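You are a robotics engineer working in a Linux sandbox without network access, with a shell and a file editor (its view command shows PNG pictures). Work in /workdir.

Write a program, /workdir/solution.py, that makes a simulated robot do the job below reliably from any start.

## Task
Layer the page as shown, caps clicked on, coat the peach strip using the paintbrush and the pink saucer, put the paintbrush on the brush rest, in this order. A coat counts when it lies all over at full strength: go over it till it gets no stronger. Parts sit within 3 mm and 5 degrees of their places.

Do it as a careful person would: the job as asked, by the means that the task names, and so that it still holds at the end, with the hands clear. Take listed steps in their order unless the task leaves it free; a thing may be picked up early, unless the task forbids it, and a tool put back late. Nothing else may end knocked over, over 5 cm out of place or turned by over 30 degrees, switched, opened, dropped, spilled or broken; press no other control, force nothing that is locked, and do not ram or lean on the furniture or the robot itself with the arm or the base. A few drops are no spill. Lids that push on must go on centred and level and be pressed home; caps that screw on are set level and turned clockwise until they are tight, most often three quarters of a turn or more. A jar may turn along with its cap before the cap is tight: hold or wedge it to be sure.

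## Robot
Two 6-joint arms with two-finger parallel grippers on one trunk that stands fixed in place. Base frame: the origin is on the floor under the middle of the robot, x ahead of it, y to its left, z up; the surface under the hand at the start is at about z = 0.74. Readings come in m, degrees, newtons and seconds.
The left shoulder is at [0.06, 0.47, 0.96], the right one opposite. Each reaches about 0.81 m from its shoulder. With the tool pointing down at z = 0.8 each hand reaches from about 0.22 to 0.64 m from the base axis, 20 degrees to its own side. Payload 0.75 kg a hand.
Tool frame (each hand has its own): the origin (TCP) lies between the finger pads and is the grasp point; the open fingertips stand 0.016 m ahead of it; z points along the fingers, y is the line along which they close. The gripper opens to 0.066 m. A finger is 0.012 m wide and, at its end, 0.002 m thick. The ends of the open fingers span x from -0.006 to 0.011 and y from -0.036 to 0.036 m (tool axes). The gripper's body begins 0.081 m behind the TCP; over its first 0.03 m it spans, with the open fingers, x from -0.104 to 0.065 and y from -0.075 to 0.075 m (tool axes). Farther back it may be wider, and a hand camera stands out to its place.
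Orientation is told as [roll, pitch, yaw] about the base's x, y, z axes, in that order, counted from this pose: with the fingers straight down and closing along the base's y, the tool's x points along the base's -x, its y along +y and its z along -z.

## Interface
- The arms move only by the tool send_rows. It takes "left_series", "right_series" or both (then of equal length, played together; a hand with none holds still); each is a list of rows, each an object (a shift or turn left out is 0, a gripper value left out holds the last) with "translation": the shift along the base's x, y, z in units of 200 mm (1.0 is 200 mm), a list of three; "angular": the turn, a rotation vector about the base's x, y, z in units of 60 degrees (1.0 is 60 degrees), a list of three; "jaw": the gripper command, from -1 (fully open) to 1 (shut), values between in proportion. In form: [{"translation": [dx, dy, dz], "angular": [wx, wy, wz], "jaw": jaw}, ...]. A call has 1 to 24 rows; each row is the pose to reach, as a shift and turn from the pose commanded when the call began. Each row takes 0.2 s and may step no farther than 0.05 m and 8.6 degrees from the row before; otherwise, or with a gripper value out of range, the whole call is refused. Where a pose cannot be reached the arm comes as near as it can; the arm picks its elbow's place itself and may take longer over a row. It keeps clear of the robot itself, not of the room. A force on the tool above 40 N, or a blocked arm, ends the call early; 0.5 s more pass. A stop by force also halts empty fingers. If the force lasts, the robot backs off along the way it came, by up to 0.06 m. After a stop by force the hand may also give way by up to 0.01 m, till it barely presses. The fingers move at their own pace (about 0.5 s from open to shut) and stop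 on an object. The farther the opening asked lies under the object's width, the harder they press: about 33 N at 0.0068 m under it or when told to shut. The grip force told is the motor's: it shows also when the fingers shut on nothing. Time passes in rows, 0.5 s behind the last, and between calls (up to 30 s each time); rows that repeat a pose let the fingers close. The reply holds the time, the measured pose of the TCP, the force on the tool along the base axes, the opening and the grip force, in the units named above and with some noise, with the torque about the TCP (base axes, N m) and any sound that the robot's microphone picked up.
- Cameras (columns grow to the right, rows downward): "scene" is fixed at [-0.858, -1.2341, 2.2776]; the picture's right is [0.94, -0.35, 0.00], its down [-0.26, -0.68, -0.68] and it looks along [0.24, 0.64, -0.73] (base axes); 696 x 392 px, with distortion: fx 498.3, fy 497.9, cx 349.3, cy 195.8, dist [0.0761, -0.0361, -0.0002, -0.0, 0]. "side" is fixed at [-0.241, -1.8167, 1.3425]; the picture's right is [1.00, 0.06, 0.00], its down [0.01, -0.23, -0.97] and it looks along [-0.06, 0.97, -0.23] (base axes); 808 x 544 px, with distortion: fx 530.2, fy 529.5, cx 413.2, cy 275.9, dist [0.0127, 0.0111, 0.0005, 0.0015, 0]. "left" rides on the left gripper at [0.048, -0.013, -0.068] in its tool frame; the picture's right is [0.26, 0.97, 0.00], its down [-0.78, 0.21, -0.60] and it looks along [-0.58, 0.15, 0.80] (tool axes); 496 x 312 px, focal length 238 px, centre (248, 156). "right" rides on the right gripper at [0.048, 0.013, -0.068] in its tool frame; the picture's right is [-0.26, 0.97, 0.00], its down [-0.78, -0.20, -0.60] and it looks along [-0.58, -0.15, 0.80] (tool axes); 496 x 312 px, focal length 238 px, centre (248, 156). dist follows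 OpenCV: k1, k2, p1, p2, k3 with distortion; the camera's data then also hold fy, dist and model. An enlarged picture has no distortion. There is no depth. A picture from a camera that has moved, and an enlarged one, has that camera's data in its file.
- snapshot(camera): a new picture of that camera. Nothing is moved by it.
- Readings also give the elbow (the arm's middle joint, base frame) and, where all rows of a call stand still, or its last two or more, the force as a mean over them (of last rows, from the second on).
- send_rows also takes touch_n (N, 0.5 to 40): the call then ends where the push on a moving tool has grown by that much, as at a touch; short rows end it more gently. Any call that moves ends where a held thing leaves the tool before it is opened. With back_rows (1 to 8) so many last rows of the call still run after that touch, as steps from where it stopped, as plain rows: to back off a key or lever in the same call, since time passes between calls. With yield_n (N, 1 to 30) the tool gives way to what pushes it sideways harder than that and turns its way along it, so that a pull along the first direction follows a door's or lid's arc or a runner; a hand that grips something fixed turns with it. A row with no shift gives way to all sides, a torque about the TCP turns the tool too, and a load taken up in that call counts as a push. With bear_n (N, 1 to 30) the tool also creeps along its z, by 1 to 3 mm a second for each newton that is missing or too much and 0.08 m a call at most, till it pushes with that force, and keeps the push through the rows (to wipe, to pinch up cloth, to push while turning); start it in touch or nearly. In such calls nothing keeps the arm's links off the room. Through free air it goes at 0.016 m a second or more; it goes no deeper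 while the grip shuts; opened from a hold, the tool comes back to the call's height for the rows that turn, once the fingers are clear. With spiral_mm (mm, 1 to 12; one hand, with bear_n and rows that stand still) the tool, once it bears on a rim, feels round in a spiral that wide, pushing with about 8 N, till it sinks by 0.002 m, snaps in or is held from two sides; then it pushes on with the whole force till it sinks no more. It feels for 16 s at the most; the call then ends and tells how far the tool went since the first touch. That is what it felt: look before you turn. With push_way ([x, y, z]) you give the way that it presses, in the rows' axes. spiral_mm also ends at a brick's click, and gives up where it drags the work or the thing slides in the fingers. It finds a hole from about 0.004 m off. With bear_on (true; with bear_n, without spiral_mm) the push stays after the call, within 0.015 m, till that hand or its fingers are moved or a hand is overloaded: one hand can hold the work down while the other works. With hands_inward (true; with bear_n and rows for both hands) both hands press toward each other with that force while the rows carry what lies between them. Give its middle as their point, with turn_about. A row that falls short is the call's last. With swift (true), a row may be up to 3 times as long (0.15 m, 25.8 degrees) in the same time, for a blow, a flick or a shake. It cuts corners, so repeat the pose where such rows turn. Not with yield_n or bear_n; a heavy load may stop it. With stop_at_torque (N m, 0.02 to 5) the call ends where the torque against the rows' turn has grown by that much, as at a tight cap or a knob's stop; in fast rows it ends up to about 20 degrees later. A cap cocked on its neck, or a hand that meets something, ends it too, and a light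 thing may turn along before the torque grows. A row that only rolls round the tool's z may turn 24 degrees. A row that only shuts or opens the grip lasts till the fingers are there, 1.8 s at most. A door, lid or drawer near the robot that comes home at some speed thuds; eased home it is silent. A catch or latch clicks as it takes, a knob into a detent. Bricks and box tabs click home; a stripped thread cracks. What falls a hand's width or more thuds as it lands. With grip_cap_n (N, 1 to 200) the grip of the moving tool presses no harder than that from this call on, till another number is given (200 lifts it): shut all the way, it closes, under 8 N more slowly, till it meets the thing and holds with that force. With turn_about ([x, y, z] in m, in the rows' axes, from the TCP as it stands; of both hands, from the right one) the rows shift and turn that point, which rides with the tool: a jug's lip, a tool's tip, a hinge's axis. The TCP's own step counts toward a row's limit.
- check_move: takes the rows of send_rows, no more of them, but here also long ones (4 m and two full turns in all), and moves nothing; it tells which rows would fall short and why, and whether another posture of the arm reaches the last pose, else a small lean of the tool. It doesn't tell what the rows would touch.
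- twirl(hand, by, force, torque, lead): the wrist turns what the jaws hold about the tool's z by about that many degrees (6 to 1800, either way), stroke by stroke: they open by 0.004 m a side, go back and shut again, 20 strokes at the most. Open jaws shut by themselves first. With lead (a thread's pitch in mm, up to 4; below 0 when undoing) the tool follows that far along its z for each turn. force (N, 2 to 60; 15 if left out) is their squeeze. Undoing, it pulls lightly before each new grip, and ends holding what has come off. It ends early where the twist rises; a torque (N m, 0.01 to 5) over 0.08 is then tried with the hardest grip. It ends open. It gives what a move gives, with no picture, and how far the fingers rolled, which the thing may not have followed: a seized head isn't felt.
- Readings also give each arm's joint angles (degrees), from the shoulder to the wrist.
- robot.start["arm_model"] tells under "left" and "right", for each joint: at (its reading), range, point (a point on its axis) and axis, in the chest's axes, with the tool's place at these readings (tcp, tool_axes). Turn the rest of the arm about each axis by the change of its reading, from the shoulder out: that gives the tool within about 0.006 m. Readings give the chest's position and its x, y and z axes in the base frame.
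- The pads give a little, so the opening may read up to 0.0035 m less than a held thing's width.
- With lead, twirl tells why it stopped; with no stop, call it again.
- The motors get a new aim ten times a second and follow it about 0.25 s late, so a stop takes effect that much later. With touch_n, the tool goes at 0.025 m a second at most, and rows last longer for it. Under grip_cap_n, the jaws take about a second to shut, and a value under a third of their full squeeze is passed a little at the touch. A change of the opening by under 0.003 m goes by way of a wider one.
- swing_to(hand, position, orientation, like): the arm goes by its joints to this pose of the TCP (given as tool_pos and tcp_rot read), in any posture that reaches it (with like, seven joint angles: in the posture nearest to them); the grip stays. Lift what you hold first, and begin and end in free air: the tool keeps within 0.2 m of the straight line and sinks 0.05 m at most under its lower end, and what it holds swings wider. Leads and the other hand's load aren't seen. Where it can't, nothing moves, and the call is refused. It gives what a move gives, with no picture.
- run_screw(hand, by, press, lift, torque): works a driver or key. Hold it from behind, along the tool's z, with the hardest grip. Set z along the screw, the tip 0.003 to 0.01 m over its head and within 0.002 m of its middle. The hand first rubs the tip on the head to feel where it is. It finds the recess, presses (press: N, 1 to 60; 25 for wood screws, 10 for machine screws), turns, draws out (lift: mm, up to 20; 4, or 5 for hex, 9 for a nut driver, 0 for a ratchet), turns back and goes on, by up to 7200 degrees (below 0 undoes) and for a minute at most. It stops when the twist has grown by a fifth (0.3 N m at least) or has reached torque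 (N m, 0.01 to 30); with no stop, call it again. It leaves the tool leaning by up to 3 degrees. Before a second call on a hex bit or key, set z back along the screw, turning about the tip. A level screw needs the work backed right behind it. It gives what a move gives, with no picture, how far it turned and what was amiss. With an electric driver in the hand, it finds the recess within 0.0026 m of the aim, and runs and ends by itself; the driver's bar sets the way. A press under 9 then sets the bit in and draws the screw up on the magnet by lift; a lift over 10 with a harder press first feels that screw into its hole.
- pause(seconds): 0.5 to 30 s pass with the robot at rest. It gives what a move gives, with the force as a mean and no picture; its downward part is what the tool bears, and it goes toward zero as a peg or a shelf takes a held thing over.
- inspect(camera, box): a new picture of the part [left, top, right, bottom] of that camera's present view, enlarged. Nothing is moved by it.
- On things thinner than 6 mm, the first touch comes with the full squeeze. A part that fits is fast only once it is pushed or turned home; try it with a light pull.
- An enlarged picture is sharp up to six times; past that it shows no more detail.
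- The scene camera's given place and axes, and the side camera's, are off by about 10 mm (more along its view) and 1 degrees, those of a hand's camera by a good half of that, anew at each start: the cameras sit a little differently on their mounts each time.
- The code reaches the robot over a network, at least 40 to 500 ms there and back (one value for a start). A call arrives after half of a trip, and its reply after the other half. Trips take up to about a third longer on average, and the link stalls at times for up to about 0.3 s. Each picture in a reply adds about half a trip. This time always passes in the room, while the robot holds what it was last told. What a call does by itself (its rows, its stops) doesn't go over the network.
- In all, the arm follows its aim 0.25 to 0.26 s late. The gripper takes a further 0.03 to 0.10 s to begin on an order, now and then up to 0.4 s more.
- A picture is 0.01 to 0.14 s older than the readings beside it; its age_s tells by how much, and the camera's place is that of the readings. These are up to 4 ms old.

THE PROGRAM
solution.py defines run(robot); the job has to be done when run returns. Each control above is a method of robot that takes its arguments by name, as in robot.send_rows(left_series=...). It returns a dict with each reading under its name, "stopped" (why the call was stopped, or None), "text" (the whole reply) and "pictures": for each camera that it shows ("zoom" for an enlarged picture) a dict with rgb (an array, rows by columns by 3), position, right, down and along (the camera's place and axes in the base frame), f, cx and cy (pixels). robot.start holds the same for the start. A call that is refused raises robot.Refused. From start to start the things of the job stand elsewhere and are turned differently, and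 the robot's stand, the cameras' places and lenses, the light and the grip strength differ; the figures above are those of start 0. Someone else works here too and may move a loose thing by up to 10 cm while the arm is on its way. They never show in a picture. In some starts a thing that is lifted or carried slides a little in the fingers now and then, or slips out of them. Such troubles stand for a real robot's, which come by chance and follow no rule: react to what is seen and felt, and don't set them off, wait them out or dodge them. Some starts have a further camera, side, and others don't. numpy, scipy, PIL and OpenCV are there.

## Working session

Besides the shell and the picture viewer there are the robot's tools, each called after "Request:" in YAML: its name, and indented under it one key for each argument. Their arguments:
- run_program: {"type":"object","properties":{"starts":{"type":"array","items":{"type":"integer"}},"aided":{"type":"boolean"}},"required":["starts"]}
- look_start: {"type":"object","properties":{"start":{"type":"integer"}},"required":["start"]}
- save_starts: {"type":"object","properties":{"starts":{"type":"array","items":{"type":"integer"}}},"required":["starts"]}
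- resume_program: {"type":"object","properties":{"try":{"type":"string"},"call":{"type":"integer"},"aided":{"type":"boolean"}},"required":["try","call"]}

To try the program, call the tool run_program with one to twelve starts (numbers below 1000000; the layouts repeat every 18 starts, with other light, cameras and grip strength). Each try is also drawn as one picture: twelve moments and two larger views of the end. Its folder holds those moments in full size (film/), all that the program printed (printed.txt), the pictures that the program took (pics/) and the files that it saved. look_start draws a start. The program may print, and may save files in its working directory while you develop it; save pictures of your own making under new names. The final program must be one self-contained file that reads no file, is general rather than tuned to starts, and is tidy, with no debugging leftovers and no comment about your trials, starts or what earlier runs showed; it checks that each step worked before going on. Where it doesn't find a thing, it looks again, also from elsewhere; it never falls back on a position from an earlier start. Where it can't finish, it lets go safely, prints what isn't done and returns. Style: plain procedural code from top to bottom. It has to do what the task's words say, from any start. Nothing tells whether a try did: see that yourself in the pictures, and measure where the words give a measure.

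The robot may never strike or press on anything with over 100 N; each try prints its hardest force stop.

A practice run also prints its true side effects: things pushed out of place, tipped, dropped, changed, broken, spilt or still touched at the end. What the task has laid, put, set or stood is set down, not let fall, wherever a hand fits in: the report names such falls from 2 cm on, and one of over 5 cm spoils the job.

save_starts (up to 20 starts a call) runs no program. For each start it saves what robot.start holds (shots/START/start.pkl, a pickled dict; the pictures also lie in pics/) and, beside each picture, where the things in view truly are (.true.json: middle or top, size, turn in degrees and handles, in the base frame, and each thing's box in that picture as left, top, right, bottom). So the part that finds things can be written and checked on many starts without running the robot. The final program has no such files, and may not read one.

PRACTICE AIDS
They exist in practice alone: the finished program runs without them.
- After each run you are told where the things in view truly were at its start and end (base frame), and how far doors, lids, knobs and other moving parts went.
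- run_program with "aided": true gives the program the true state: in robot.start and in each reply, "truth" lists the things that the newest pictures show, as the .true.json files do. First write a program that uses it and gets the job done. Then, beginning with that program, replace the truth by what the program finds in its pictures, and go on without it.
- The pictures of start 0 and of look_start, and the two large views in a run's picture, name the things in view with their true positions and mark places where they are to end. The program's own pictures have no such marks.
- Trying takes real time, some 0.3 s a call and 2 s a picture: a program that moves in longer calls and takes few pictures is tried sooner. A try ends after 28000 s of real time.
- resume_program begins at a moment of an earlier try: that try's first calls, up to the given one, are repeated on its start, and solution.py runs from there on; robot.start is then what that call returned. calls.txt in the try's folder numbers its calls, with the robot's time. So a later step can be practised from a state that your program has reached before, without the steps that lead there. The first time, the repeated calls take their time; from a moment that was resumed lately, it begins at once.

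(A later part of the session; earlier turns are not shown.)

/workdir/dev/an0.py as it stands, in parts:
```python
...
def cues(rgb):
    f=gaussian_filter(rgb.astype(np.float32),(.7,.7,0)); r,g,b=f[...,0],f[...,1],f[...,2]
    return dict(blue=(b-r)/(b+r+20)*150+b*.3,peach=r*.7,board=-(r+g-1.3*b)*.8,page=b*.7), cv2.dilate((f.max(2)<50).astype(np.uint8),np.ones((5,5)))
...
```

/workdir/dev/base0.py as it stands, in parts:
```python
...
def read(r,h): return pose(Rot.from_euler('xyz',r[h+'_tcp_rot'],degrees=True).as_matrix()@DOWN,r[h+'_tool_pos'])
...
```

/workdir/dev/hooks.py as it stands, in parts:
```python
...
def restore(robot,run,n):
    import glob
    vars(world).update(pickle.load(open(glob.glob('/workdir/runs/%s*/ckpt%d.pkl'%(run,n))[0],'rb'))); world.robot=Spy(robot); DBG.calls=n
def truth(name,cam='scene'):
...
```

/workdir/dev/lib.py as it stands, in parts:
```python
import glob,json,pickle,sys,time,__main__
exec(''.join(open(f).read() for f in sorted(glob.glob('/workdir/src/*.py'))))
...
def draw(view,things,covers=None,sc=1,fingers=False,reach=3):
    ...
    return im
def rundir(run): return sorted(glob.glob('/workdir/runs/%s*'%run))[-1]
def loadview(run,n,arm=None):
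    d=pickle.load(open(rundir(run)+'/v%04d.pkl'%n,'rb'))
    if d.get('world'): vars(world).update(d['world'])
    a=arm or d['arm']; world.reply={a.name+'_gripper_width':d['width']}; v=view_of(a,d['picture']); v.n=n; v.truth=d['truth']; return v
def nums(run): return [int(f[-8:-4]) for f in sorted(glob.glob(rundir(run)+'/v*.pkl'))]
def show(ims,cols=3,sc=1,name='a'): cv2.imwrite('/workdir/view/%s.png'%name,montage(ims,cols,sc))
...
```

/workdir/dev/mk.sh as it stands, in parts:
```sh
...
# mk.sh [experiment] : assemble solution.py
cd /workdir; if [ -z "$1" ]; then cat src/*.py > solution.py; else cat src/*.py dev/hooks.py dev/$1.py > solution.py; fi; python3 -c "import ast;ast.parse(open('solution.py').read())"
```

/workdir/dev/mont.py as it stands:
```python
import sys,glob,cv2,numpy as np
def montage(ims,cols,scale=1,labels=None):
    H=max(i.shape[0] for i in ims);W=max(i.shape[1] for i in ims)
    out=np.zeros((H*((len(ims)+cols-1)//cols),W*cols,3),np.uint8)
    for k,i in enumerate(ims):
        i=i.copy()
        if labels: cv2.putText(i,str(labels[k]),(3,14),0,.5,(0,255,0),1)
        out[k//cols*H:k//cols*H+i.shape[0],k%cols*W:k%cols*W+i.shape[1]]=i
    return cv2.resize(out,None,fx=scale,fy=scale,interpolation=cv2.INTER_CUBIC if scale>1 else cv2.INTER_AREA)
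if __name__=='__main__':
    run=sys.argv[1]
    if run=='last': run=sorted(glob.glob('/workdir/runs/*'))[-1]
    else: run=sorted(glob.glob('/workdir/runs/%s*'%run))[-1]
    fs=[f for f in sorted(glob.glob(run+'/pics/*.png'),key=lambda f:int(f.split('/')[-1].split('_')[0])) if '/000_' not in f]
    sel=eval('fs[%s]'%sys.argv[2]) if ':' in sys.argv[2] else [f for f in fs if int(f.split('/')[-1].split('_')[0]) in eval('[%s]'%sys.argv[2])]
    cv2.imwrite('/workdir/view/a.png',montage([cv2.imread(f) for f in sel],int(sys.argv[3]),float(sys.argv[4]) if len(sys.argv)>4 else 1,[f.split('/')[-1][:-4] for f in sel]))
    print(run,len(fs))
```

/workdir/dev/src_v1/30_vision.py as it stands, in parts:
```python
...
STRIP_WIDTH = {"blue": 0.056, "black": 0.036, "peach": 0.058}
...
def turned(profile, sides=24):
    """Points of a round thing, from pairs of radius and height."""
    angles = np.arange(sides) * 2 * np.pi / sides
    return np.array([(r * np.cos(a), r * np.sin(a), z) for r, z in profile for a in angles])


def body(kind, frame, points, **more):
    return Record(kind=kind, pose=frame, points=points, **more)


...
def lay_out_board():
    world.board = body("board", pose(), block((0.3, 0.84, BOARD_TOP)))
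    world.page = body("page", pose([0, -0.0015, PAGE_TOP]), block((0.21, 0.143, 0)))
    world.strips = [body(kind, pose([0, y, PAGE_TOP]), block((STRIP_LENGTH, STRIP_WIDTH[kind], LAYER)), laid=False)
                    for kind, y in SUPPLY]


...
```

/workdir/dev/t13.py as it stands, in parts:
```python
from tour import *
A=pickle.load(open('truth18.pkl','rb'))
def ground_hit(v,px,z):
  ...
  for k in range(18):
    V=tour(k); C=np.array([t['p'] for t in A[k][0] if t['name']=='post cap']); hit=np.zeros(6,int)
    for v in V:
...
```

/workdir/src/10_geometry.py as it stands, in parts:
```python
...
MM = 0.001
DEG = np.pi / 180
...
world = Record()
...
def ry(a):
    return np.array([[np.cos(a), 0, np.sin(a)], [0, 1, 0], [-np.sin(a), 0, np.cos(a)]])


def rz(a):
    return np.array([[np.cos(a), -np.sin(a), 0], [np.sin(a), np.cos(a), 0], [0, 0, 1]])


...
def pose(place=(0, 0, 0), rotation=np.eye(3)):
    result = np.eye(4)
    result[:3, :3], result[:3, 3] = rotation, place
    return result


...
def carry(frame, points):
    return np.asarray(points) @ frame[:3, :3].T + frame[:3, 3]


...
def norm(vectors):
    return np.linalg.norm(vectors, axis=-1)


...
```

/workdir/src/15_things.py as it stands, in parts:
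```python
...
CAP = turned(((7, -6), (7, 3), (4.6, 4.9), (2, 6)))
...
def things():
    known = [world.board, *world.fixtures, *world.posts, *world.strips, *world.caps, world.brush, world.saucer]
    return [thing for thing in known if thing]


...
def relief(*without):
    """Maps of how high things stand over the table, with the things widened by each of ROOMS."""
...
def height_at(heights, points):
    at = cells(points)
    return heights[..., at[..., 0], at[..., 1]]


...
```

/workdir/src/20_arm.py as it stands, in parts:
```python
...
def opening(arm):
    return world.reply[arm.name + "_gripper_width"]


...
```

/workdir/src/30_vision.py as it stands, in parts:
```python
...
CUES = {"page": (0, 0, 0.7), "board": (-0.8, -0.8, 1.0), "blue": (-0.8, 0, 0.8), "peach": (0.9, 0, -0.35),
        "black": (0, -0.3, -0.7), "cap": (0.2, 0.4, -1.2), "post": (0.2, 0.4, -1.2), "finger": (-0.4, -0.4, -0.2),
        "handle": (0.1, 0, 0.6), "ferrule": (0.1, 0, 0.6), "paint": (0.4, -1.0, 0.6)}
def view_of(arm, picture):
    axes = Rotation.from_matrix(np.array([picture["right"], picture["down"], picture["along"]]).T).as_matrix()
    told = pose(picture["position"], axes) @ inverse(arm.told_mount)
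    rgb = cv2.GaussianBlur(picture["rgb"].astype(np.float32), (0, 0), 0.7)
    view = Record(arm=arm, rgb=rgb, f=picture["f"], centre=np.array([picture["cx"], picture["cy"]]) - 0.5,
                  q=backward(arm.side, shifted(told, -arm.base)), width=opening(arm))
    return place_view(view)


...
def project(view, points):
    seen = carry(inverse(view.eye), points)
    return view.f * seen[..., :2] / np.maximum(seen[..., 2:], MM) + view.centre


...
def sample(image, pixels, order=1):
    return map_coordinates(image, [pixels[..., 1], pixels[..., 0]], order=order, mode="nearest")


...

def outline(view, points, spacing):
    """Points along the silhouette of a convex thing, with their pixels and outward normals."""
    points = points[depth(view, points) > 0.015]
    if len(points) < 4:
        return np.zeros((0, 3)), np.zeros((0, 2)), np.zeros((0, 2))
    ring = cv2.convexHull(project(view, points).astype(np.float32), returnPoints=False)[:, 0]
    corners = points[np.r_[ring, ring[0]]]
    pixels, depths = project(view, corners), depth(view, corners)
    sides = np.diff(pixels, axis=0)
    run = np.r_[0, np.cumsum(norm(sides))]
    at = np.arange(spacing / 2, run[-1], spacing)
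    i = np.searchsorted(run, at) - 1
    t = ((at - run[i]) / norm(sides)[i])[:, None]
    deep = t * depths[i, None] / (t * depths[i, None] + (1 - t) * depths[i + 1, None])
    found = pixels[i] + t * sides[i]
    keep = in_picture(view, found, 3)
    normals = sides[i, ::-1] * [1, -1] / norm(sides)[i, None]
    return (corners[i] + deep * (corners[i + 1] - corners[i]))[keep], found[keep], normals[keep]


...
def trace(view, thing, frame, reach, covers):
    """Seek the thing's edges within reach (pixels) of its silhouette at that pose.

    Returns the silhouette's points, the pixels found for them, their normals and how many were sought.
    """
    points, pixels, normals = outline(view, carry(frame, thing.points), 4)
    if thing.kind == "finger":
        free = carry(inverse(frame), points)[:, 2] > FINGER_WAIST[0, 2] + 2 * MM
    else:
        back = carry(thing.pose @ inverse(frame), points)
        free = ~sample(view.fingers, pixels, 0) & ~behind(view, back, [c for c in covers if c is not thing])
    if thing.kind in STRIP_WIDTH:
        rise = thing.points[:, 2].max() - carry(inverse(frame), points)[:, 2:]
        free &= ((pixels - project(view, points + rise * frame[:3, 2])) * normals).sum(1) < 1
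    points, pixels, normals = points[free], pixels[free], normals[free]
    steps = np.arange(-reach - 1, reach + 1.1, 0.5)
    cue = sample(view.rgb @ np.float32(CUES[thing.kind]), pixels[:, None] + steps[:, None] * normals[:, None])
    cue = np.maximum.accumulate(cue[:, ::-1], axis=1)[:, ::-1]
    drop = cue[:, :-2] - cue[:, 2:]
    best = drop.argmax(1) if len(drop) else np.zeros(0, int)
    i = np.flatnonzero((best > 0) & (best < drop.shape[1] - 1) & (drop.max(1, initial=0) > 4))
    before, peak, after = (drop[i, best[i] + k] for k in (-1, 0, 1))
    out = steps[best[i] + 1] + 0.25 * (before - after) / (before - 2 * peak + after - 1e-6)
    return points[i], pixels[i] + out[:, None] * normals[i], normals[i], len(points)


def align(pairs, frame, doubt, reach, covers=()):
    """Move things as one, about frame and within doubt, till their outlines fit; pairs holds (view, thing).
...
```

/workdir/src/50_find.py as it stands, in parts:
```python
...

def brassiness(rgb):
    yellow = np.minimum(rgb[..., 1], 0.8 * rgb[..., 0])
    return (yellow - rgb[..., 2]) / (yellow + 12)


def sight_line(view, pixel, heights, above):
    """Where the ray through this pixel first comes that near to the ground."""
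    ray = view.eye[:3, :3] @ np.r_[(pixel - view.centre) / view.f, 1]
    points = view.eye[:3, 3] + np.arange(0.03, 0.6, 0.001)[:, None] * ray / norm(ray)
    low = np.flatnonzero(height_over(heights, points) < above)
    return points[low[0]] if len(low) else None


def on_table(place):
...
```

```bash
cd /workdir/dev; cat > t16.py <<'E'
from lib import *
A=pickle.load(open('truth18.pkl','rb'))
def zooms():
    out=[]
    for s in (26,8,28,3,7,31):
        run='038_start%d'%s; C=[t for t in A[s%18][0] if t['name']=='post cap']
        for n in nums(run):
            v=loadview(run,n)
            if v.f>300:
                P=np.array([project(v,t['p']) for t in C]); i=norm(P-[248,156]).argmin()
                v.cap=C[i] if norm(P[i]-[248,156])<90 else None; v.s=s; out.append(v)
    return out
if __name__=='__main__':
    Z=zooms(); ims=[]
    Z.sort(key=lambda v:-(v.cap['tilt'] if v.cap else 200))
    for v in Z[:96]:
        c=project(v,v.cap['p']) if v.cap else np.array([248,156])
        im=cv2.getRectSubPix(v.rgb[...,::-1].clip(0,255).astype(np.uint8),(120,120),tuple(map(float,c)))
        cv2.putText(im,'%d/%d %s'%(v.s,v.n,v.cap['tilt'] if v.cap else '-'),(2,10),0,.35,(0,255,0),1); ims.append(im)
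    print(len(Z)); show(ims,12,1)
E
python3 t16.py
```

```text
108
```

View /workdir/view/a.png

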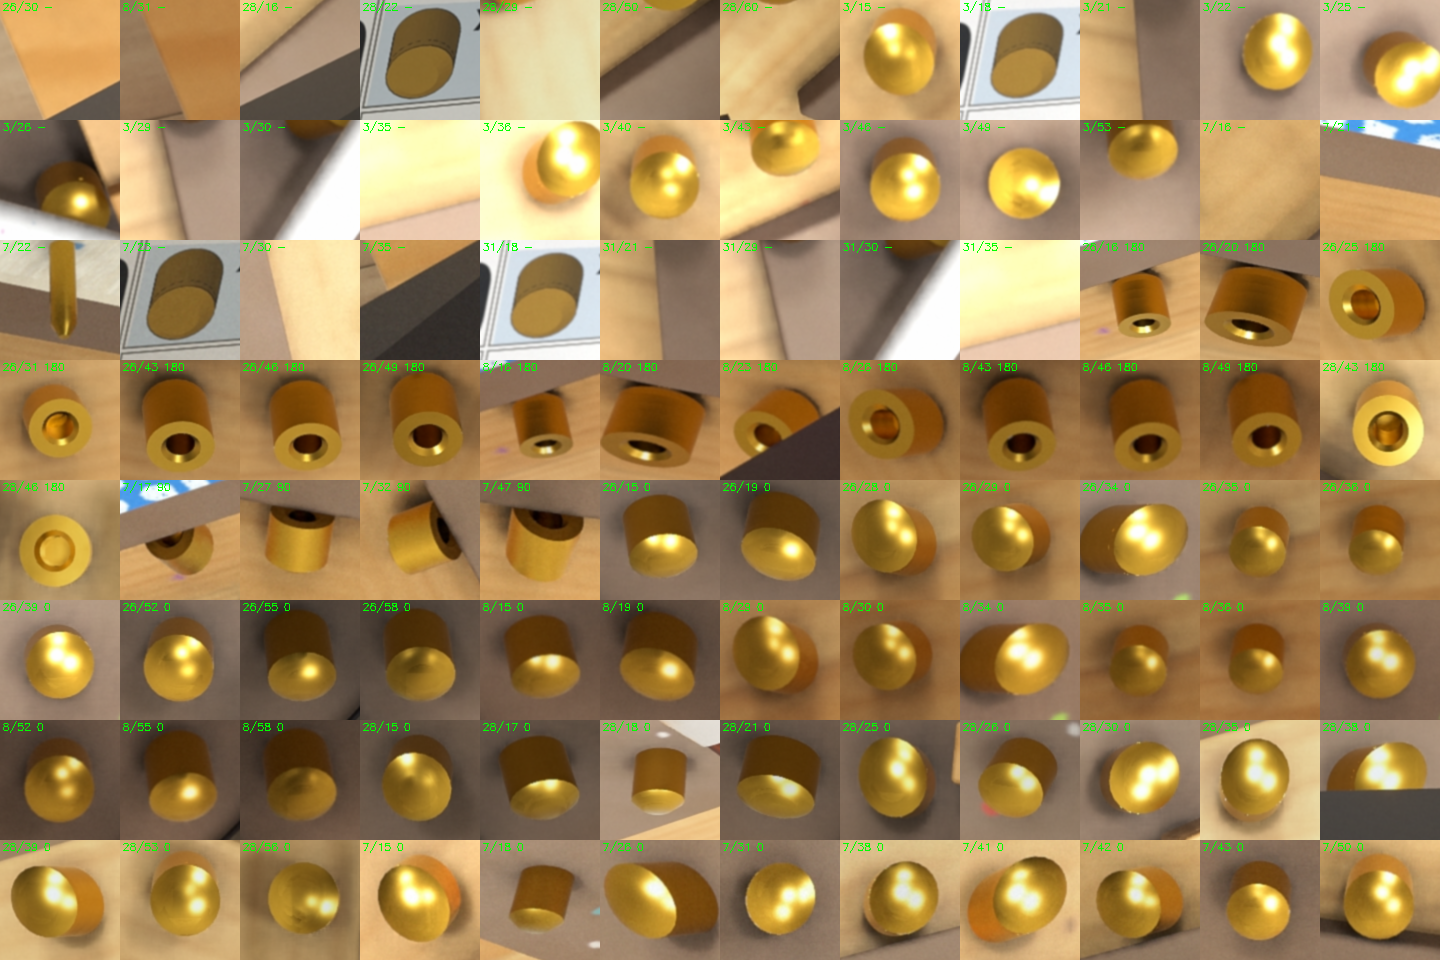

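```bash
cd /workdir/dev; head -30 ../runs/038_start3/log.txt; cat ../runs/036_start21/log.txt | grep off; python3 -c "
from lib import *
A=pickle.load(open('truth18.pkl','rb')); print([(t['p']*1e3).round() for t in A[3][0] if t['name']=='post cap'])
show([draw(loadview('038_start3',n),[]) for n in (8,9,10,12,14,17)],3)"
```

```text
  [11] sight right True [0.  6.  3.2] [ 1.06 -0.28  0.05] left [-0.   0.1 -0. ] [0.01 0.01 0.  ]
  [13] sight right True [-0.1  0.5  0.4] [ 0.02  0.05 -0.07] left [-0.1  0.2  0. ] [ 0.02  0.01 -0.02]
  [15] sight right True [-0.3  1.1  0.9] [0.04 0.07 0.02] left [-0.4 -0.   0.3] [0.02 0.11 0.07]
  [21] sight right True [-0.2 -0.3 -0.5] [0.04 0.12 0.1 ] left [-0.1 -0.1 -0. ] [-0.01  0.03  0.  ]
  [24] sight right True [-0.5  0.6 -0.4] [ 0.05  0.14 -0.07] left [-0.4  0.5 -0.1] [ 0.05  0.09 -0.05]
  [29] sight right True [-1.2  0.2 -0.6] [0.07 0.05 0.05] left [-1.2  0.1 -0.4] [0.02 0.13 0.02]
  [31] sight right False [0. 0. 0.] [0. 0. 0.] left [0. 0. 0.] [0. 0. 0.]
  [31] sight right False [0. 0. 0.] [0. 0. 0.] left [0. 0. 0.] [0. 0. 0.]
  [36] sight right True [ 1.3  4.4 -1.2] [0.44 0.13 0.06] left [ 1.   2.3 -0.9] [0.39 0.04 0.05]
  [42] sight right True [ 0.4 -0.1  0.3] [-0.05 -0.11  0.03] left [0.5 0.  0.1] [-0.02 -0.07  0.  ]
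right off [-0.41 -0.02  0.18  1.03  0.44 -0.34] sh [-0.4778 -0.5203  0.2211] mount [ 5.3 -5.9 -2.5] [ 0.14  0.02 -0.14]
  [45] sight right False [0. 0. 0.] [0. 0. 0.] left [0. 0. 0.] [0. 0. 0.]
  [48] sight right False [0. 0. 0.] [0. 0. 0.] left [0. 0. 0.] [0. 0. 0.]
  [52] sight right True [ 0.2  0.2 -0.1] [-0.05  0.07  0.06] left [-0.2  0.1 -0.2] [-0.03  0.06  0.02]
  [55] sight right True [-0.1 -0.5 -0.3] [ 0.16 -0.05  0.19] left [-0.1  0.4  0.1] [ 0.19 -0.04  0.17]
  [58] sight right False [0. 0. 0.] [0. 0. 0.] left [0. 0. 0.] [0. 0. 0.]
  [62] sight right True [-0.   0.4  0. ] [ 0.11 -0.2   0.17] left [-0.1  0.4  0. ] [ 0.11 -0.16  0.17]
right off [-0.45  0.05  0.15  1.04  0.48 -0.26] sh [-0.4782 -0.5201  0.2216] mount [3.  0.8 5. ] [-0.15  0.28  0.03]
left off [ 0.67  0.63 -0.37 -2.76 -0.08 -1.49] sh [-0.4826  0.4177  0.2209] mount [-6.4 -3.4  0.4] [ 0.06 -0.39 -0.53]
[array([-124., -190.,   15.]), array([   5., -207.,   15.]), array([-180., -338.,    6.]), array([  81., -272.,   15.]), array([ -11., -515.,    6.]), array([  15., -427.,    7.])]Traceback (most recent call last):
  File "<string>", line 4, in <module>
    show([draw(loadview('038_start3',n),[]) for n in (8,9,10,12,14,17)],3)
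               ~~~~~~~~^^^^^^^^^^^^^^^^
  File "/workdir/dev/lib.py", line 18, in loadview
    d=pickle.load(open(rundir(run)+'/v%04d.pkl'%n,'rb'))
                  ~~~~^^^^^^^^^^^^^^^^^^^^^^^^^^^^^^^^^
FileNotFoundError: [Errno 2] No such file or directory: '/workdir/runs/038_start31/v0009.pkl'
```

View /workdir/view/a.png

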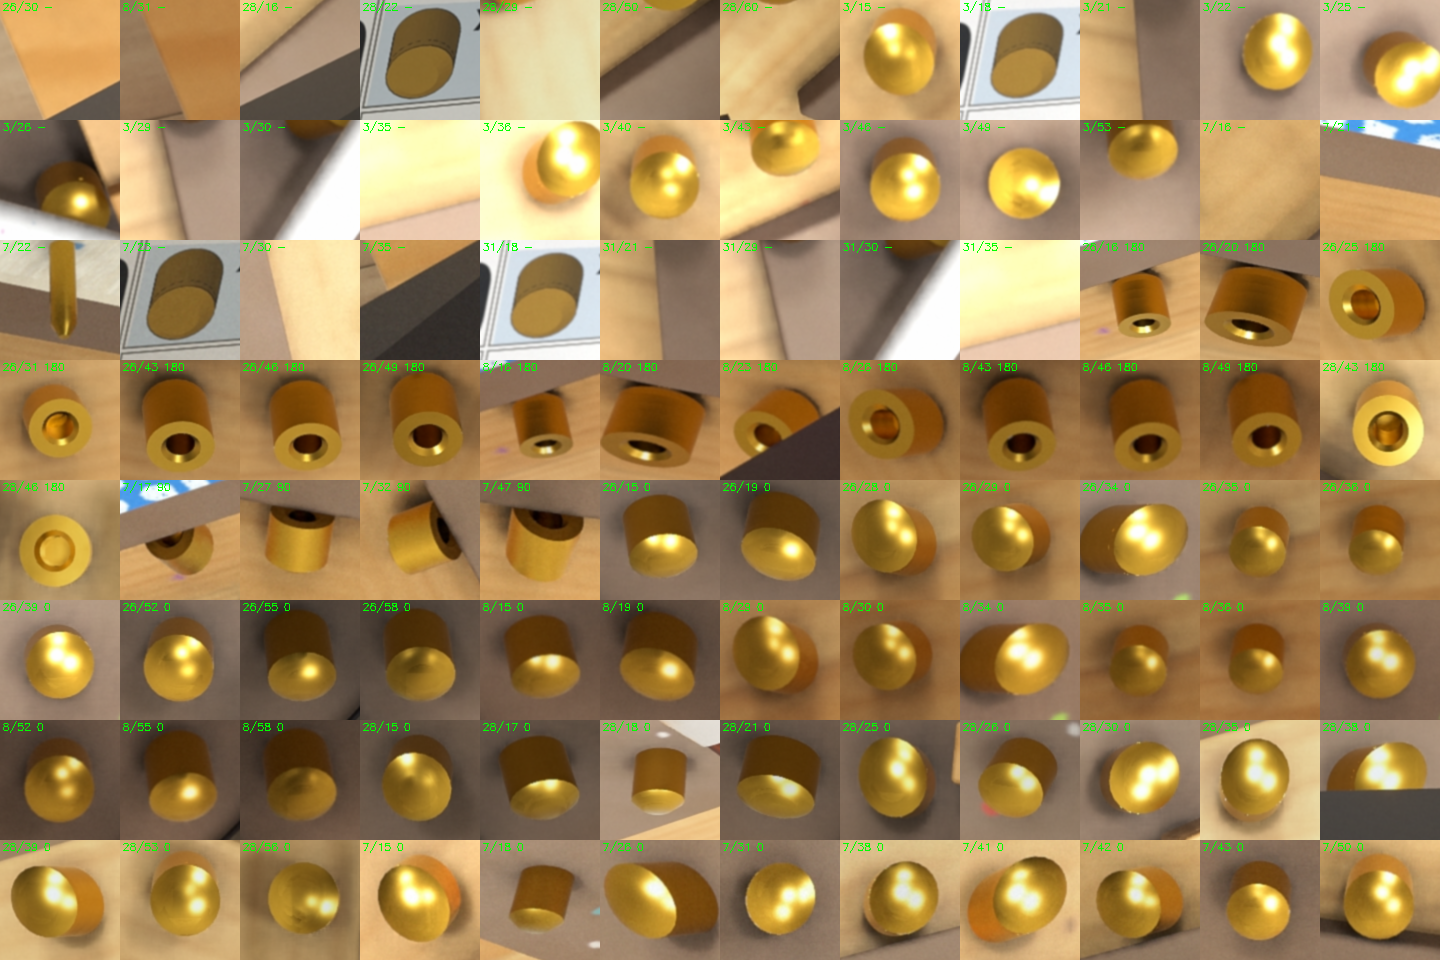

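```bash
cd /workdir; python3 - <<'E'
s=open('dev/lib.py').read()
s=s.replace("def rundir(run): return sorted(glob.glob('/workdir/runs/%s*'%run))[-1]","def rundir(run): return (glob.glob('/workdir/runs/%s'%run) or sorted(glob.glob('/workdir/runs/%s*'%run)))[-1]")
open('dev/lib.py','w').write(s)
s=open('dev/hooks.py').read()
s=s.replace("glob.glob('/workdir/runs/%s*/ckpt%d.pkl'%(run,n))[0]","(glob.glob('/workdir/runs/%s/ckpt%d.pkl'%(run,n)) or glob.glob('/workdir/runs/%s*/ckpt%d.pkl'%(run,n)))[0]")
open('dev/hooks.py','w').write(s)
s=open('src/30_vision.py').read()
s=s.replace(''' "cap": (0.2, 0.4, -1.2), "post": (0.2, 0.4, -1.2),''','')
s=s.replace('''def outline(view''','''def brassiness(rgb):
    yellow = np.minimum(rgb[..., 1], 0.8 * rgb[..., 0])
    return (yellow - rgb[..., 2]) / (yellow + 12)


def cue(view, kind):
    """A picture in which things of that kind are brighter than what is around them."""
    if kind not in view.cues:
        view.cues[kind] = view.rgb @ np.float32(CUES[kind]) if kind in CUES else 100 * brassiness(view.rgb).clip(0.2, 0.62)
    return view.cues[kind]


def outline(view''')
s=s.replace('''    cue = sample(view.rgb @ np.float32(CUES[thing.kind]), pixels[:, None] + steps[:, None] * normals[:, None])
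    cue = np.maximum.accumulate(cue[:, ::-1], axis=1)[:, ::-1]
    drop = cue[:, :-2] - cue[:, 2:]
''','''    across = sample(cue(view, thing.kind), pixels[:, None] + steps[:, None] * normals[:, None])
    across = np.maximum.accumulate(across[:, ::-1], axis=1)[:, ::-1]
    drop = across[:, :-2] - across[:, 2:]
''').replace("width=opening(arm))","width=opening(arm), cues={})").replace("(drop.max(1, initial=0) > 4)","(drop.max(1, initial=0) > (4 if thing.kind in CUES else 1.5))")
open('src/30_vision.py','w').write(s)
s=open('src/50_find.py').read()
i=s.index('def brassiness'); j=s.index('def sight_line')
s=s[:i]+s[j:]
s+='''

def ring_contrast(view, frame, height, radii):
    """For each way from the middle of a cap's face, the sharpest change of colour between these radii."""
    pixels = project(view, carry(frame, turned([(r, height) for r in radii]))).reshape(len(radii), -1, 2)
    colours = np.log(np.stack([sample(view.rgb[..., i], pixels) for i in range(2)]) + 10)
    return abs(colours[:, 2:] - colours[:, :-2]).max((0, 1))


def fit_cap(view, place):
    """The cap near that place, be it upright, lying or upside down; None if there is none."""
    ground = height_at(relief(world.brush, world.saucer, *world.caps, *world.posts)[0], place)
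    covers = [thing for thing in things() if thing.kind in ("board", "block", *STRIP_WIDTH)]
    ray = (place - view.eye[:3, 3]) / (place[2] - view.eye[2, 3])
    attitudes = [(np.eye(3), 6, 0.5), (ry(np.pi), 6, 0.5)] + [(rz(a * DEG) @ ry(np.pi / 2), 7, 15) for a in range(0, 360, 30)]
    fits = []
    for rotation, height, turning in attitudes:
        middle = place + ray * (ground + height * MM - place[2])
        cap = body("cap", pose(middle, rotation), CAP)
        doubt = np.r_[4 * MM, 4 * MM, 0.7 * MM, DEG, DEG, turning * DEG]
        fit = align([(view, cap)], pose(middle), doubt, 13, covers)
        cap.pose = fit.moved @ cap.pose
        facing = ray @ cap.pose[:3, 2] / norm(ray)
        face = 3 if facing > 0 else -6
        rim = (ring_contrast(view, cap.pose, face, np.linspace(6.2, 7.8, 5)) > 0.08).mean()
        inner = ring_contrast(view, cap.pose, face, np.linspace(2.2, 4.2, 6))
        outer = ring_contrast(view, cap.pose, face, np.linspace(4.4, 6.2, 6))
        hole = (inner > 2 * outer + 0.03).mean()
        cap.score = fit.share + 0.4 * rim + min(1, 2 * abs(facing)) * (hole - 0.4) * -np.sign(facing)
        cap.dbg = (fit.share, rim, hole, facing, fit.count)
        fits.append(cap)
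    return sorted(fits, key=lambda cap: -cap.score)
'''
s=s.replace("facing = ray @ cap.pose[:3, 2] / norm(ray)","facing = ray @ cap.pose[:3, 2] / norm(ray)")
open('src/50_find.py','w').write(s)
E
cd dev; cat > t17.py <<'E'
from t16 import *
Z=zooms(); lay_out_board(); Z.sort(key=lambda v:-(v.cap['tilt'] if v.cap else 200)); ims=[]
def tilt(c): return np.arccos(c.pose[2,2])/DEG
t0=time.time(); E=[]
for v in Z:
    H=relief()[0]
    p=v.cap['p']+[.001,-.0015,0] if v.cap else sight_line(v,v.centre*0+[248,156],H,.0065)
    if p is None: continue
    F=fit_cap(v,p); b=F[0]; o=[f for f in F if f.pose[:3,2]@b.pose[:3,2]<.8][0]
    ray=p-v.eye[:3,3]; ang=np.arccos(-ray[2]/norm(ray))/DEG
    ok=v.cap is not None and abs(tilt(b)-v.cap['tilt'])<20
    e=((b.pose[:3,3]-p+[.001,-.0015,0])*1e3).round(1)
    if ok: E.append(np.r_[e,ang,b.score,b.score-o.score,b.dbg[0]])
    if not ok or b.score-o.score<.25 or v.cap['tilt']>0: print(v.s,v.n,v.cap['tilt'] if v.cap else '-','ang %d'%ang,'->%d %.2f'%(tilt(b),b.score),np.round(b.dbg,2),'| %d %.2f'%(tilt(o),o.score),e,'' if ok or not v.cap else 'WRONG')
E=np.array(E); print(len(E),np.percentile(E,[0,10,50,90,100],axis=0).round(2),(time.time()-t0)/len(Z))
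E
python3 t17.py
```

```text
26 30 - ang 36 ->0 0.65 [0.13 0.29 0.   0.8  5.  ] | 89 0.62 [ 6.7 -2.2  0.2] 
8 31 - ang 37 ->0 0.52 [0.09 0.08 0.   0.8  5.  ] | 90 0.43 [ 0.6  3.4 -0.1] 
28 16 - ang 53 ->90 0.44 [0.   0.17 0.   0.47 0.  ] | 90 0.28 [ 0.9 -0.1  1. ] 
28 22 - ang 84 ->89 0.71 [ 0.38  0.54  0.29  0.99 21.  ] | 89 0.69 [-27.8 -14.    3.2] 
28 29 - ang 29 ->0 0.40 [0.   0.   0.   0.87 0.  ] | 90 0.39 [ 1.  -1.5  0. ] 
28 50 - ang 47 ->90 0.40 [0.   0.17 0.   0.42 0.  ] | 90 0.25 [-6.2  3.4  8. ] 
28 60 - ang 47 ->89 0.69 [ 0.19  0.25  0.    0.55 10.  ] | 0 0.58 [2.8 7.6 0.8] 
3 17 - ang 56 ->90 0.53 [0.   0.33 0.   0.5  0.  ] | 89 0.39 [0.2 5.6 4.7] 
3 22 - ang 84 ->89 0.85 [ 0.4   0.67  0.21  0.99 19.  ] | 90 0.51 [-3.4 -5.6  1. ] 
3 38 - ang 33 ->0 0.40 [0.   0.   0.   0.84 0.  ] | 90 0.40 [ 1.  -1.2 -0.5] 
7 16 - ang 48 ->0 0.42 [0.   0.04 0.   0.66 0.  ] | 90 0.42 [ 1.  -1.7 -0.2] 
7 21 - ang 62 ->90 0.21 [0.   0.04 0.21 0.88 0.  ] | 0 0.20 [-0.1 -1.4  0.6] 
7 22 - ang 63 ->0 0.82 [ 0.26  0.5   0.    0.45 16.  ] | 90 0.58 [20.5  4.5 -7.2] 
7 23 - ang 85 ->90 0.73 [ 0.35  0.67  0.29  1.   20.  ] | 90 0.60 [-45.7 -20.8   4.2] 
7 30 - ang 31 ->0 0.47 [0.   0.17 0.   0.85 0.  ] | 90 0.32 [ 0.9 -1.5 -0.2] 
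7 35 - ang 38 ->90 0.60 [0.12 0.33 0.   0.42 1.  ] | 0 0.55 [ 1.  -0.5  0.9] 
31 18 - ang 84 ->89 0.68 [ 0.27  0.58  0.21  0.46 15.  ] | 90 0.63 [-16.4  -9.    2.1] 
31 21 - ang 30 ->90 0.55 [0.12 0.17 0.   0.46 8.  ] | 90 0.50 [ 0.5 -8.8  0.9] 
31 29 - ang 11 ->0 0.27 [0.   0.08 0.17 0.98 0.  ] | 90 0.16 [ 1.1 -1.5  0.5] 
31 30 - ang 33 ->90 0.47 [0.   0.38 0.08 0.55 0.  ] | 90 0.28 [ 1.  -2.   0.7] 
31 35 - ang 32 ->0 0.53 [0.05 0.21 0.   0.84 3.  ] | 89 0.49 [ 0.8  5.4 -0.1] 
26 16 180 ang 64 ->90 1.24 [ 0.54  0.88  0.04  0.91 22.  ] | 179 1.24 [-0.8  0.4  0.8] WRONG
26 20 180 ang 62 ->179 1.27 [ 0.43  1.    0.88 -0.47 30.  ] | 90 1.18 [ 3.5 -0.4 -0.8] 
26 25 180 ang 33 ->179 1.52 [ 0.55  0.92  1.   -0.84 37.  ] | 89 0.92 [ 0.3  0.6 -0.1] 
26 31 180 ang 20 ->179 1.74 [ 0.86  0.71  1.   -0.93 48.  ] | 90 0.89 [-0.5 -0.9  0.1] 
26 43 180 ang 45 ->179 1.40 [ 0.57  0.58  1.   -0.71 37.  ] | 90 1.05 [ 2.4  0.3 -1. ] 
26 46 180 ang 47 ->179 1.21 [ 0.43  0.54  0.96 -0.68 28.  ] | 89 1.12 [ 1.8  1.1 -0.6] 
26 49 180 ang 42 ->179 1.35 [ 0.46  0.71  1.   -0.74 31.  ] | 89 1.01 [ 1.1  0.4 -0.5] 
8 16 180 ang 65 ->179 1.28 [ 0.52  1.    0.83 -0.41 23.  ] | 89 1.27 [ 2.5 -0.8 -0.3] 
8 20 180 ang 62 ->90 1.22 [ 0.48  0.83  0.    0.89 29.  ] | 179 1.19 [-0.5 -0.7  0.9] WRONG
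8 23 180 ang 42 ->179 1.16 [ 0.61  0.29  0.83 -0.74 22.  ] | 89 1.03 [ 0.6  0.9 -0.1] 
8 26 180 ang 32 ->179 1.44 [ 0.55  0.71  1.   -0.84 37.  ] | 89 0.90 [ 0.3  0.5 -0. ] 
8 43 180 ang 46 ->179 1.17 [ 0.47  0.46  0.92 -0.69 31.  ] | 89 1.07 [ 1.7  0.3 -0.7] 
8 46 180 ang 46 ->179 1.20 [ 0.45  0.58  0.92 -0.69 30.  ] | 89 1.10 [ 1.7  1.  -0.5] 
8 49 180 ang 42 ->179 1.24 [ 0.48  0.62  0.92 -0.74 32.  ] | 90 1.00 [0.3 0.9 0.3] 
28 43 180 ang 17 ->89 0.58 [ 0.25  0.5   0.17  0.28 16.  ] | 90 0.52 [-0.9  1.4  1.1] WRONG
28 46 180 ang 6 ->179 1.98 [ 0.98  1.    1.   -1.   56.  ] | 89 0.56 [-0.   2.3  0.1] 
7 17 90 ang 66 ->89 0.99 [ 0.7   0.25  0.21  0.87 23.  ] | 0 0.84 [-1.5 -0.  -0.2] 
7 27 90 ang 30 ->0 1.23 [ 0.48  0.88  0.    0.86 20.  ] | 90 0.93 [ 0.3 -0.5 -1.2] WRONG
7 32 90 ang 36 ->90 1.12 [ 0.6   0.42  0.75 -0.51 26.  ] | 90 0.94 [ 0.3  0.  -0.1] 
7 47 90 ang 44 ->89 0.99 [ 0.56  0.42  0.67 -0.69 24.  ] | 0 0.92 [ 0.9  0.7 -0.1] 
3 25 88 ang 40 ->90 0.94 [ 0.66  0.25  0.58 -0.59 31.  ] | 0 0.90 [-0.2 -1.  -0.2] 
3 34 88 ang 9 ->0 1.03 [ 0.3   0.92  0.04  0.99 15.  ] | 89 0.80 [-1.  -0.1 -1. ] WRONG
3 40 88 ang 29 ->0 1.07 [ 0.34  0.83  0.    0.87 18.  ] | 90 0.83 [ 1.5  0.8 -1.2] WRONG
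3 46 88 ang 22 ->0 1.03 [ 0.39  0.79  0.08  0.92 24.  ] | 90 0.83 [ 0.1  0.4 -0.8] WRONG
3 49 88 ang 3 ->0 1.11 [ 0.31  1.    0.    1.   17.  ] | 89 0.90 [-0.3  0.5 -1.2] WRONG
3 53 88 ang 44 ->0 0.86 [ 0.29  0.42  0.    0.71 12.  ] | 90 0.72 [ 0.8 -2.  -0.9] WRONG
26 15 0 ang 50 ->0 1.26 [ 0.54  0.92  0.04  0.64 34.  ] | 90 1.21 [ 0.8 -0.2  0.1] 
26 34 0 ang 33 ->179 1.25 [ 0.66  1.    0.58 -0.83 49.  ] | 89 0.89 [-0.6 -2.5  0.1] WRONG
26 35 0 ang 29 ->0 1.17 [ 0.6   0.75  0.12  0.87 31.  ] | 89 0.95 [ 1.2 -0.5  0.2] 
26 36 0 ang 36 ->0 1.15 [ 0.55  0.71  0.08  0.8  28.  ] | 89 1.05 [ 1.  -1.1  0.1] 
26 55 0 ang 47 ->90 1.25 [ 0.52  0.92  0.04  0.72 35.  ] | 0 1.04 [-2.5 -2.3  0.8] WRONG
8 15 0 ang 51 ->0 1.27 [ 0.52  0.88  0.    0.63 33.  ] | 90 1.21 [0.7 0.3 0.4] 
8 34 0 ang 35 ->179 1.18 [ 0.64  1.    0.54 -0.82 48.  ] | 89 0.81 [-0.8 -2.5  0.1] WRONG
8 55 0 ang 47 ->90 1.23 [ 0.54  0.83  0.04  0.73 36.  ] | 0 1.03 [-2.  -2.3  0.7] WRONG
8 58 0 ang 43 ->0 1.30 [ 0.58  0.92  0.04  0.74 38.  ] | 89 1.15 [-0.4  0.3  1.1] 
28 17 0 ang 57 ->0 1.08 [ 0.41  0.79  0.04  0.54 26.  ] | 90 1.04 [ 2.1 -0.8 -0.2] 
28 18 0 ang 68 ->89 0.97 [ 0.32  0.83  0.08  0.93 16.  ] | 0 0.82 [-2.2  1.8  0.5] WRONG
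28 21 0 ang 52 ->90 1.25 [ 0.63  0.88  0.12  0.79 42.  ] | 1 0.89 [-3.  -0.4  0.3] WRONG
28 25 0 ang 11 ->177 1.35 [ 0.89  1.    0.46 -0.99 56.  ] | 1 1.25 [-0.  -0.4 -0.6] WRONG
28 30 0 ang 11 ->0 1.12 [ 0.73  0.92  0.38  0.98 44.  ] | 178 1.04 [-0.3 -0.3 -0.4] 
28 35 0 ang 9 ->0 1.05 [ 0.74  0.92  0.46  0.99 45.  ] | 179 0.98 [-0.2 -1.2 -0.3] 
28 38 0 ang 28 ->179 1.41 [ 0.95  0.58  0.62 -0.88 37.  ] | 0 0.79 [-0.  -1.7  0.3] WRONG
28 56 0 ang 5 ->0 1.24 [ 0.91  0.88  0.42  0.99 51.  ] | 179 1.10 [-0.8 -0.3 -0.1] 
3 16 0 ang 46 ->0 1.27 [ 0.51  0.92  0.    0.7  33.  ] | 89 1.27 [-0.  -0.5  0.6] 
3 18 0 ang 57 ->89 1.15 [ 0.49  0.96  0.12  0.85 31.  ] | 0 0.82 [-1.9  1.7  0.2] WRONG
3 19 0 ang 65 ->89 1.02 [ 0.35  1.    0.12  0.91 18.  ] | 1 0.96 [-2.2  1.6  0.7] WRONG
3 27 0 ang 32 ->0 1.08 [ 0.76  0.62  0.33  0.84 26.  ] | 179 0.93 [ 0.7 -0.4  0.3] 
3 32 0 ang 32 ->179 1.28 [ 0.73  0.92  0.58 -0.85 55.  ] | 89 0.97 [-1.  -2.2  0.1] WRONG
3 37 0 ang 14 ->178 1.24 [ 0.69  0.92  0.58 -0.97 44.  ] | 0 1.01 [ 0.  -0.4 -0.6] WRONG
3 59 0 ang 3 ->179 1.17 [ 0.56  0.96  0.62 -1.   32.  ] | 0 1.09 [-0.7  0.4 -0.2] WRONG
3 63 0 ang 44 ->89 1.20 [ 0.58  0.75  0.08  0.7  39.  ] | 0 1.05 [-3.1  2.6  1.3] WRONG
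7 18 0 ang 70 ->89 0.98 [ 0.27  0.88  0.04  0.94 14.  ] | 0 0.87 [-2.1  3.4  0.4] WRONG
7 26 0 ang 42 ->0 1.14 [ 0.45  0.92  0.08  0.74 35.  ] | 89 0.92 [ 0.3 -1.2 -0.1] 
7 38 0 ang 7 ->0 1.35 [ 0.86  0.96  0.29  0.99 44.  ] | 179 1.13 [ 0.1  0.2 -0.1] 
7 41 0 ang 26 ->179 1.17 [ 0.67  1.    0.5  -0.9  48.  ] | 0 1.01 [ 0.1 -1.3 -0.3] WRONG
7 53 0 ang 7 ->0 1.39 [ 0.89  0.96  0.29  0.99 51.  ] | 178 1.19 [ 0.5 -0.2  0.6] 
7 57 0 ang 42 ->0 1.19 [ 0.59  0.71  0.08  0.74 39.  ] | 89 1.08 [-0.9  0.2  1.5] 
31 26 0 ang 25 ->89 1.06 [ 0.47  0.71  0.04  0.42 26.  ] | 0 0.97 [-0.7 -2.4  0.9] WRONG
31 40 0 ang 19 ->0 1.22 [ 0.85  0.96  0.42  0.94 52.  ] | 178 1.07 [ 0.4  0.6 -0.2] 
31 43 0 ang 42 ->0 1.25 [ 0.55  0.75  0.    0.75 37.  ] | 89 1.15 [-0.6  0.4  0.6] 
31 53 0 ang 42 ->0 1.13 [ 0.58  0.79  0.17  0.75 38.  ] | 89 1.08 [-0.2 -0.2  1.3] 
67 [[-1.5  -2.3  -1.    2.    0.94  0.    0.41]
 [-0.84 -1.1  -0.44  8.66  1.11  0.06  0.47]
 [ 0.3  -0.2   0.   29.52  1.3   0.3   0.66]
 [ 1.4   0.74  0.68 47.1   1.57  0.71  0.86]
 [ 3.5   2.3   1.5  66.42  1.98  1.42  0.98]] 0.2791492039697212
```

```bash
cd /workdir/dev; cat > t18.py <<'E'
from t16 import *
Z=zooms(); lay_out_board(); ims=[]
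sel=[(26,43),(26,55),(28,21),(3,18),(7,26),(3,63),(3,49),(3,46),(7,27),(28,43),(31,26),(28,25)]
for v in Z:
    if (v.s,v.n) in sel:
        p=v.cap['p']; t=v.cap['tilt']
        best=None
        for R in ([np.eye(3)] if t<10 else [ry(np.pi)] if t>170 else [rz(a*DEG)@ry(np.pi/2) for a in range(0,360,30)]):
            cap=body('cap',pose(p,R),CAP); f=align([(v,cap)],pose(p),np.r_[4*MM,4*MM,.7*MM,DEG,DEG,15*DEG],13)
            if best is None or f.count>best[0].count: best=(f,cap)
        f,cap=best; cap.pose=f.moved@cap.pose
        im=draw(v,[cap],[],3); c=project(v,cap.pose[:3,3])*3
        ims.append(cv2.getRectSubPix(im,(330,330),tuple(map(float,c))))
show(ims,4)
E
python3 t18.py
```

```text
(no output)
```

View /workdir/view/a.png

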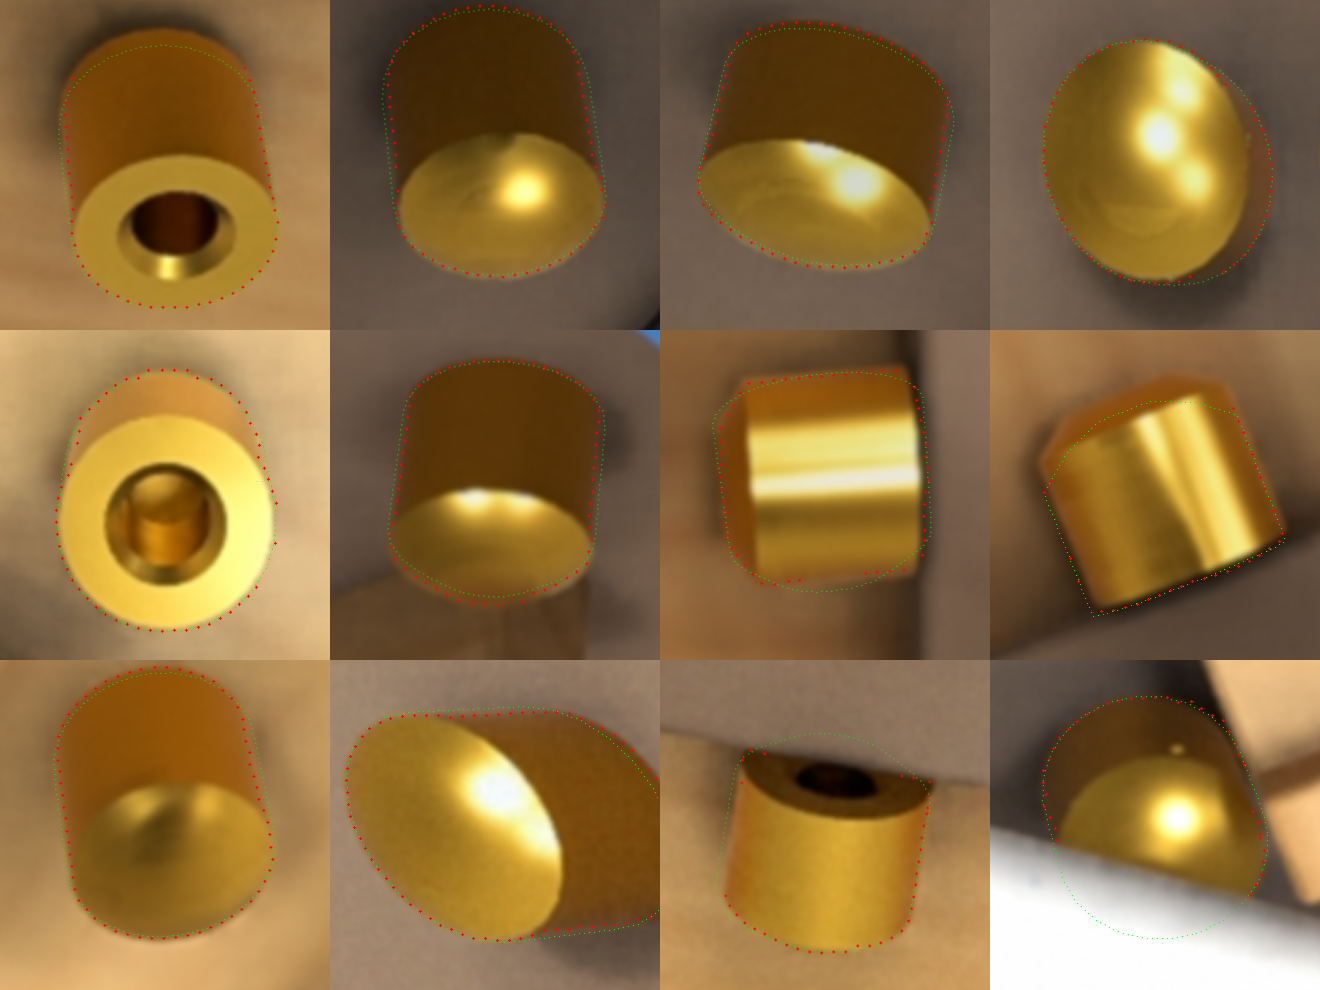

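```bash
cd /workdir/dev; cat > t19.py <<'E'
from t16 import *
import lib
Z=[v for v in zooms() if v.cap]; lay_out_board()
def ev(P,clip=None):
    S=[];E=[]
    for v in Z:
        p=v.cap['p']; t=v.cap['tilt']
        if 10<t<170: Rs=[rz((v.cap['yaw']+a)*DEG)@ry(np.pi/2) for a in (0,90,180,270)]
        else: Rs=[np.eye(3) if t<10 else ry(np.pi)]
        if clip: v.cues['cap']=100*brassiness(v.rgb).clip(*clip)
        f=max([align([(v,body('cap',pose(p,R),P))],pose(p),np.r_[4*MM,4*MM,.7*MM,DEG,DEG,15*DEG],13,[world.board]) for R in Rs],key=lambda f:f.share)
        S.append(f.share); E.append((carry(f.moved,p)-p)*1e3)
    return np.percentile(S,[10,50]).round(2),np.mean(S).round(3),np.median(E,0).round(2),np.std(E,0).round(2)
for r,h1,h2,r2 in ((7,4,6.5,1.5),(7,5,7,1.5),(7,5,7.5,1),(7,5.5,7.5,1),(7,4.5,7.3,1),(6.85,5,7.5,1),(7,5,7.5,2)):
    print(r,h1,h2,r2,ev(turned(((r,-6),(r,h1),(r2,h2)))))
for clip in ((.2,.5),(.2,.55),(.1,.58),(.2,.7)): print(clip,ev(turned(((7,-6),(7,5),(1,7.5))),clip))
E
python3 t19.py
```

```text
7 4 6.5 1.5 (array([0.61, 0.78]), np.float64(0.765), array([ 0.2 , -0.25, -0.25]), array([0.7 , 0.73, 0.4 ]))
7 5 7 1.5 (array([0.52, 0.72]), np.float64(0.707), array([ 0.12, -0.21, -0.33]), array([0.87, 0.74, 0.5 ]))
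7 5 7.5 1 (array([0.52, 0.72]), np.float64(0.705), array([ 0.12, -0.21, -0.34]), array([0.88, 0.76, 0.5 ]))
7 5.5 7.5 1 (array([0.41, 0.65]), np.float64(0.65), array([ 0.11, -0.19, -0.26]), array([1.02, 0.78, 0.5 ]))
7 4.5 7.3 1 (array([0.62, 0.79]), np.float64(0.764), array([ 0.16, -0.22, -0.35]), array([0.79, 0.74, 0.48]))
6.85 5 7.5 1 (array([0.62, 0.84]), np.float64(0.812), array([ 0.12, -0.23, -0.41]), array([0.87, 0.74, 0.51]))
7 5 7.5 2 (array([0.52, 0.72]), np.float64(0.706), array([ 0.12, -0.21, -0.33]), array([0.88, 0.75, 0.5 ]))
(0.2, 0.5) (array([0.6, 0.8]), np.float64(0.777), array([ 0.1 , -0.18, -0.34]), array([0.79, 0.71, 0.47]))
(0.2, 0.55) (array([0.51, 0.77]), np.float64(0.731), array([ 0.12, -0.19, -0.32]), array([0.87, 0.74, 0.47]))
(0.1, 0.58) (array([0.55, 0.74]), np.float64(0.725), array([ 0.11, -0.2 , -0.33]), array([0.89, 0.72, 0.45]))
(0.2, 0.7) (array([0.5 , 0.73]), np.float64(0.693), array([ 0.12, -0.21, -0.33]), array([0.88, 0.72, 0.48]))
```

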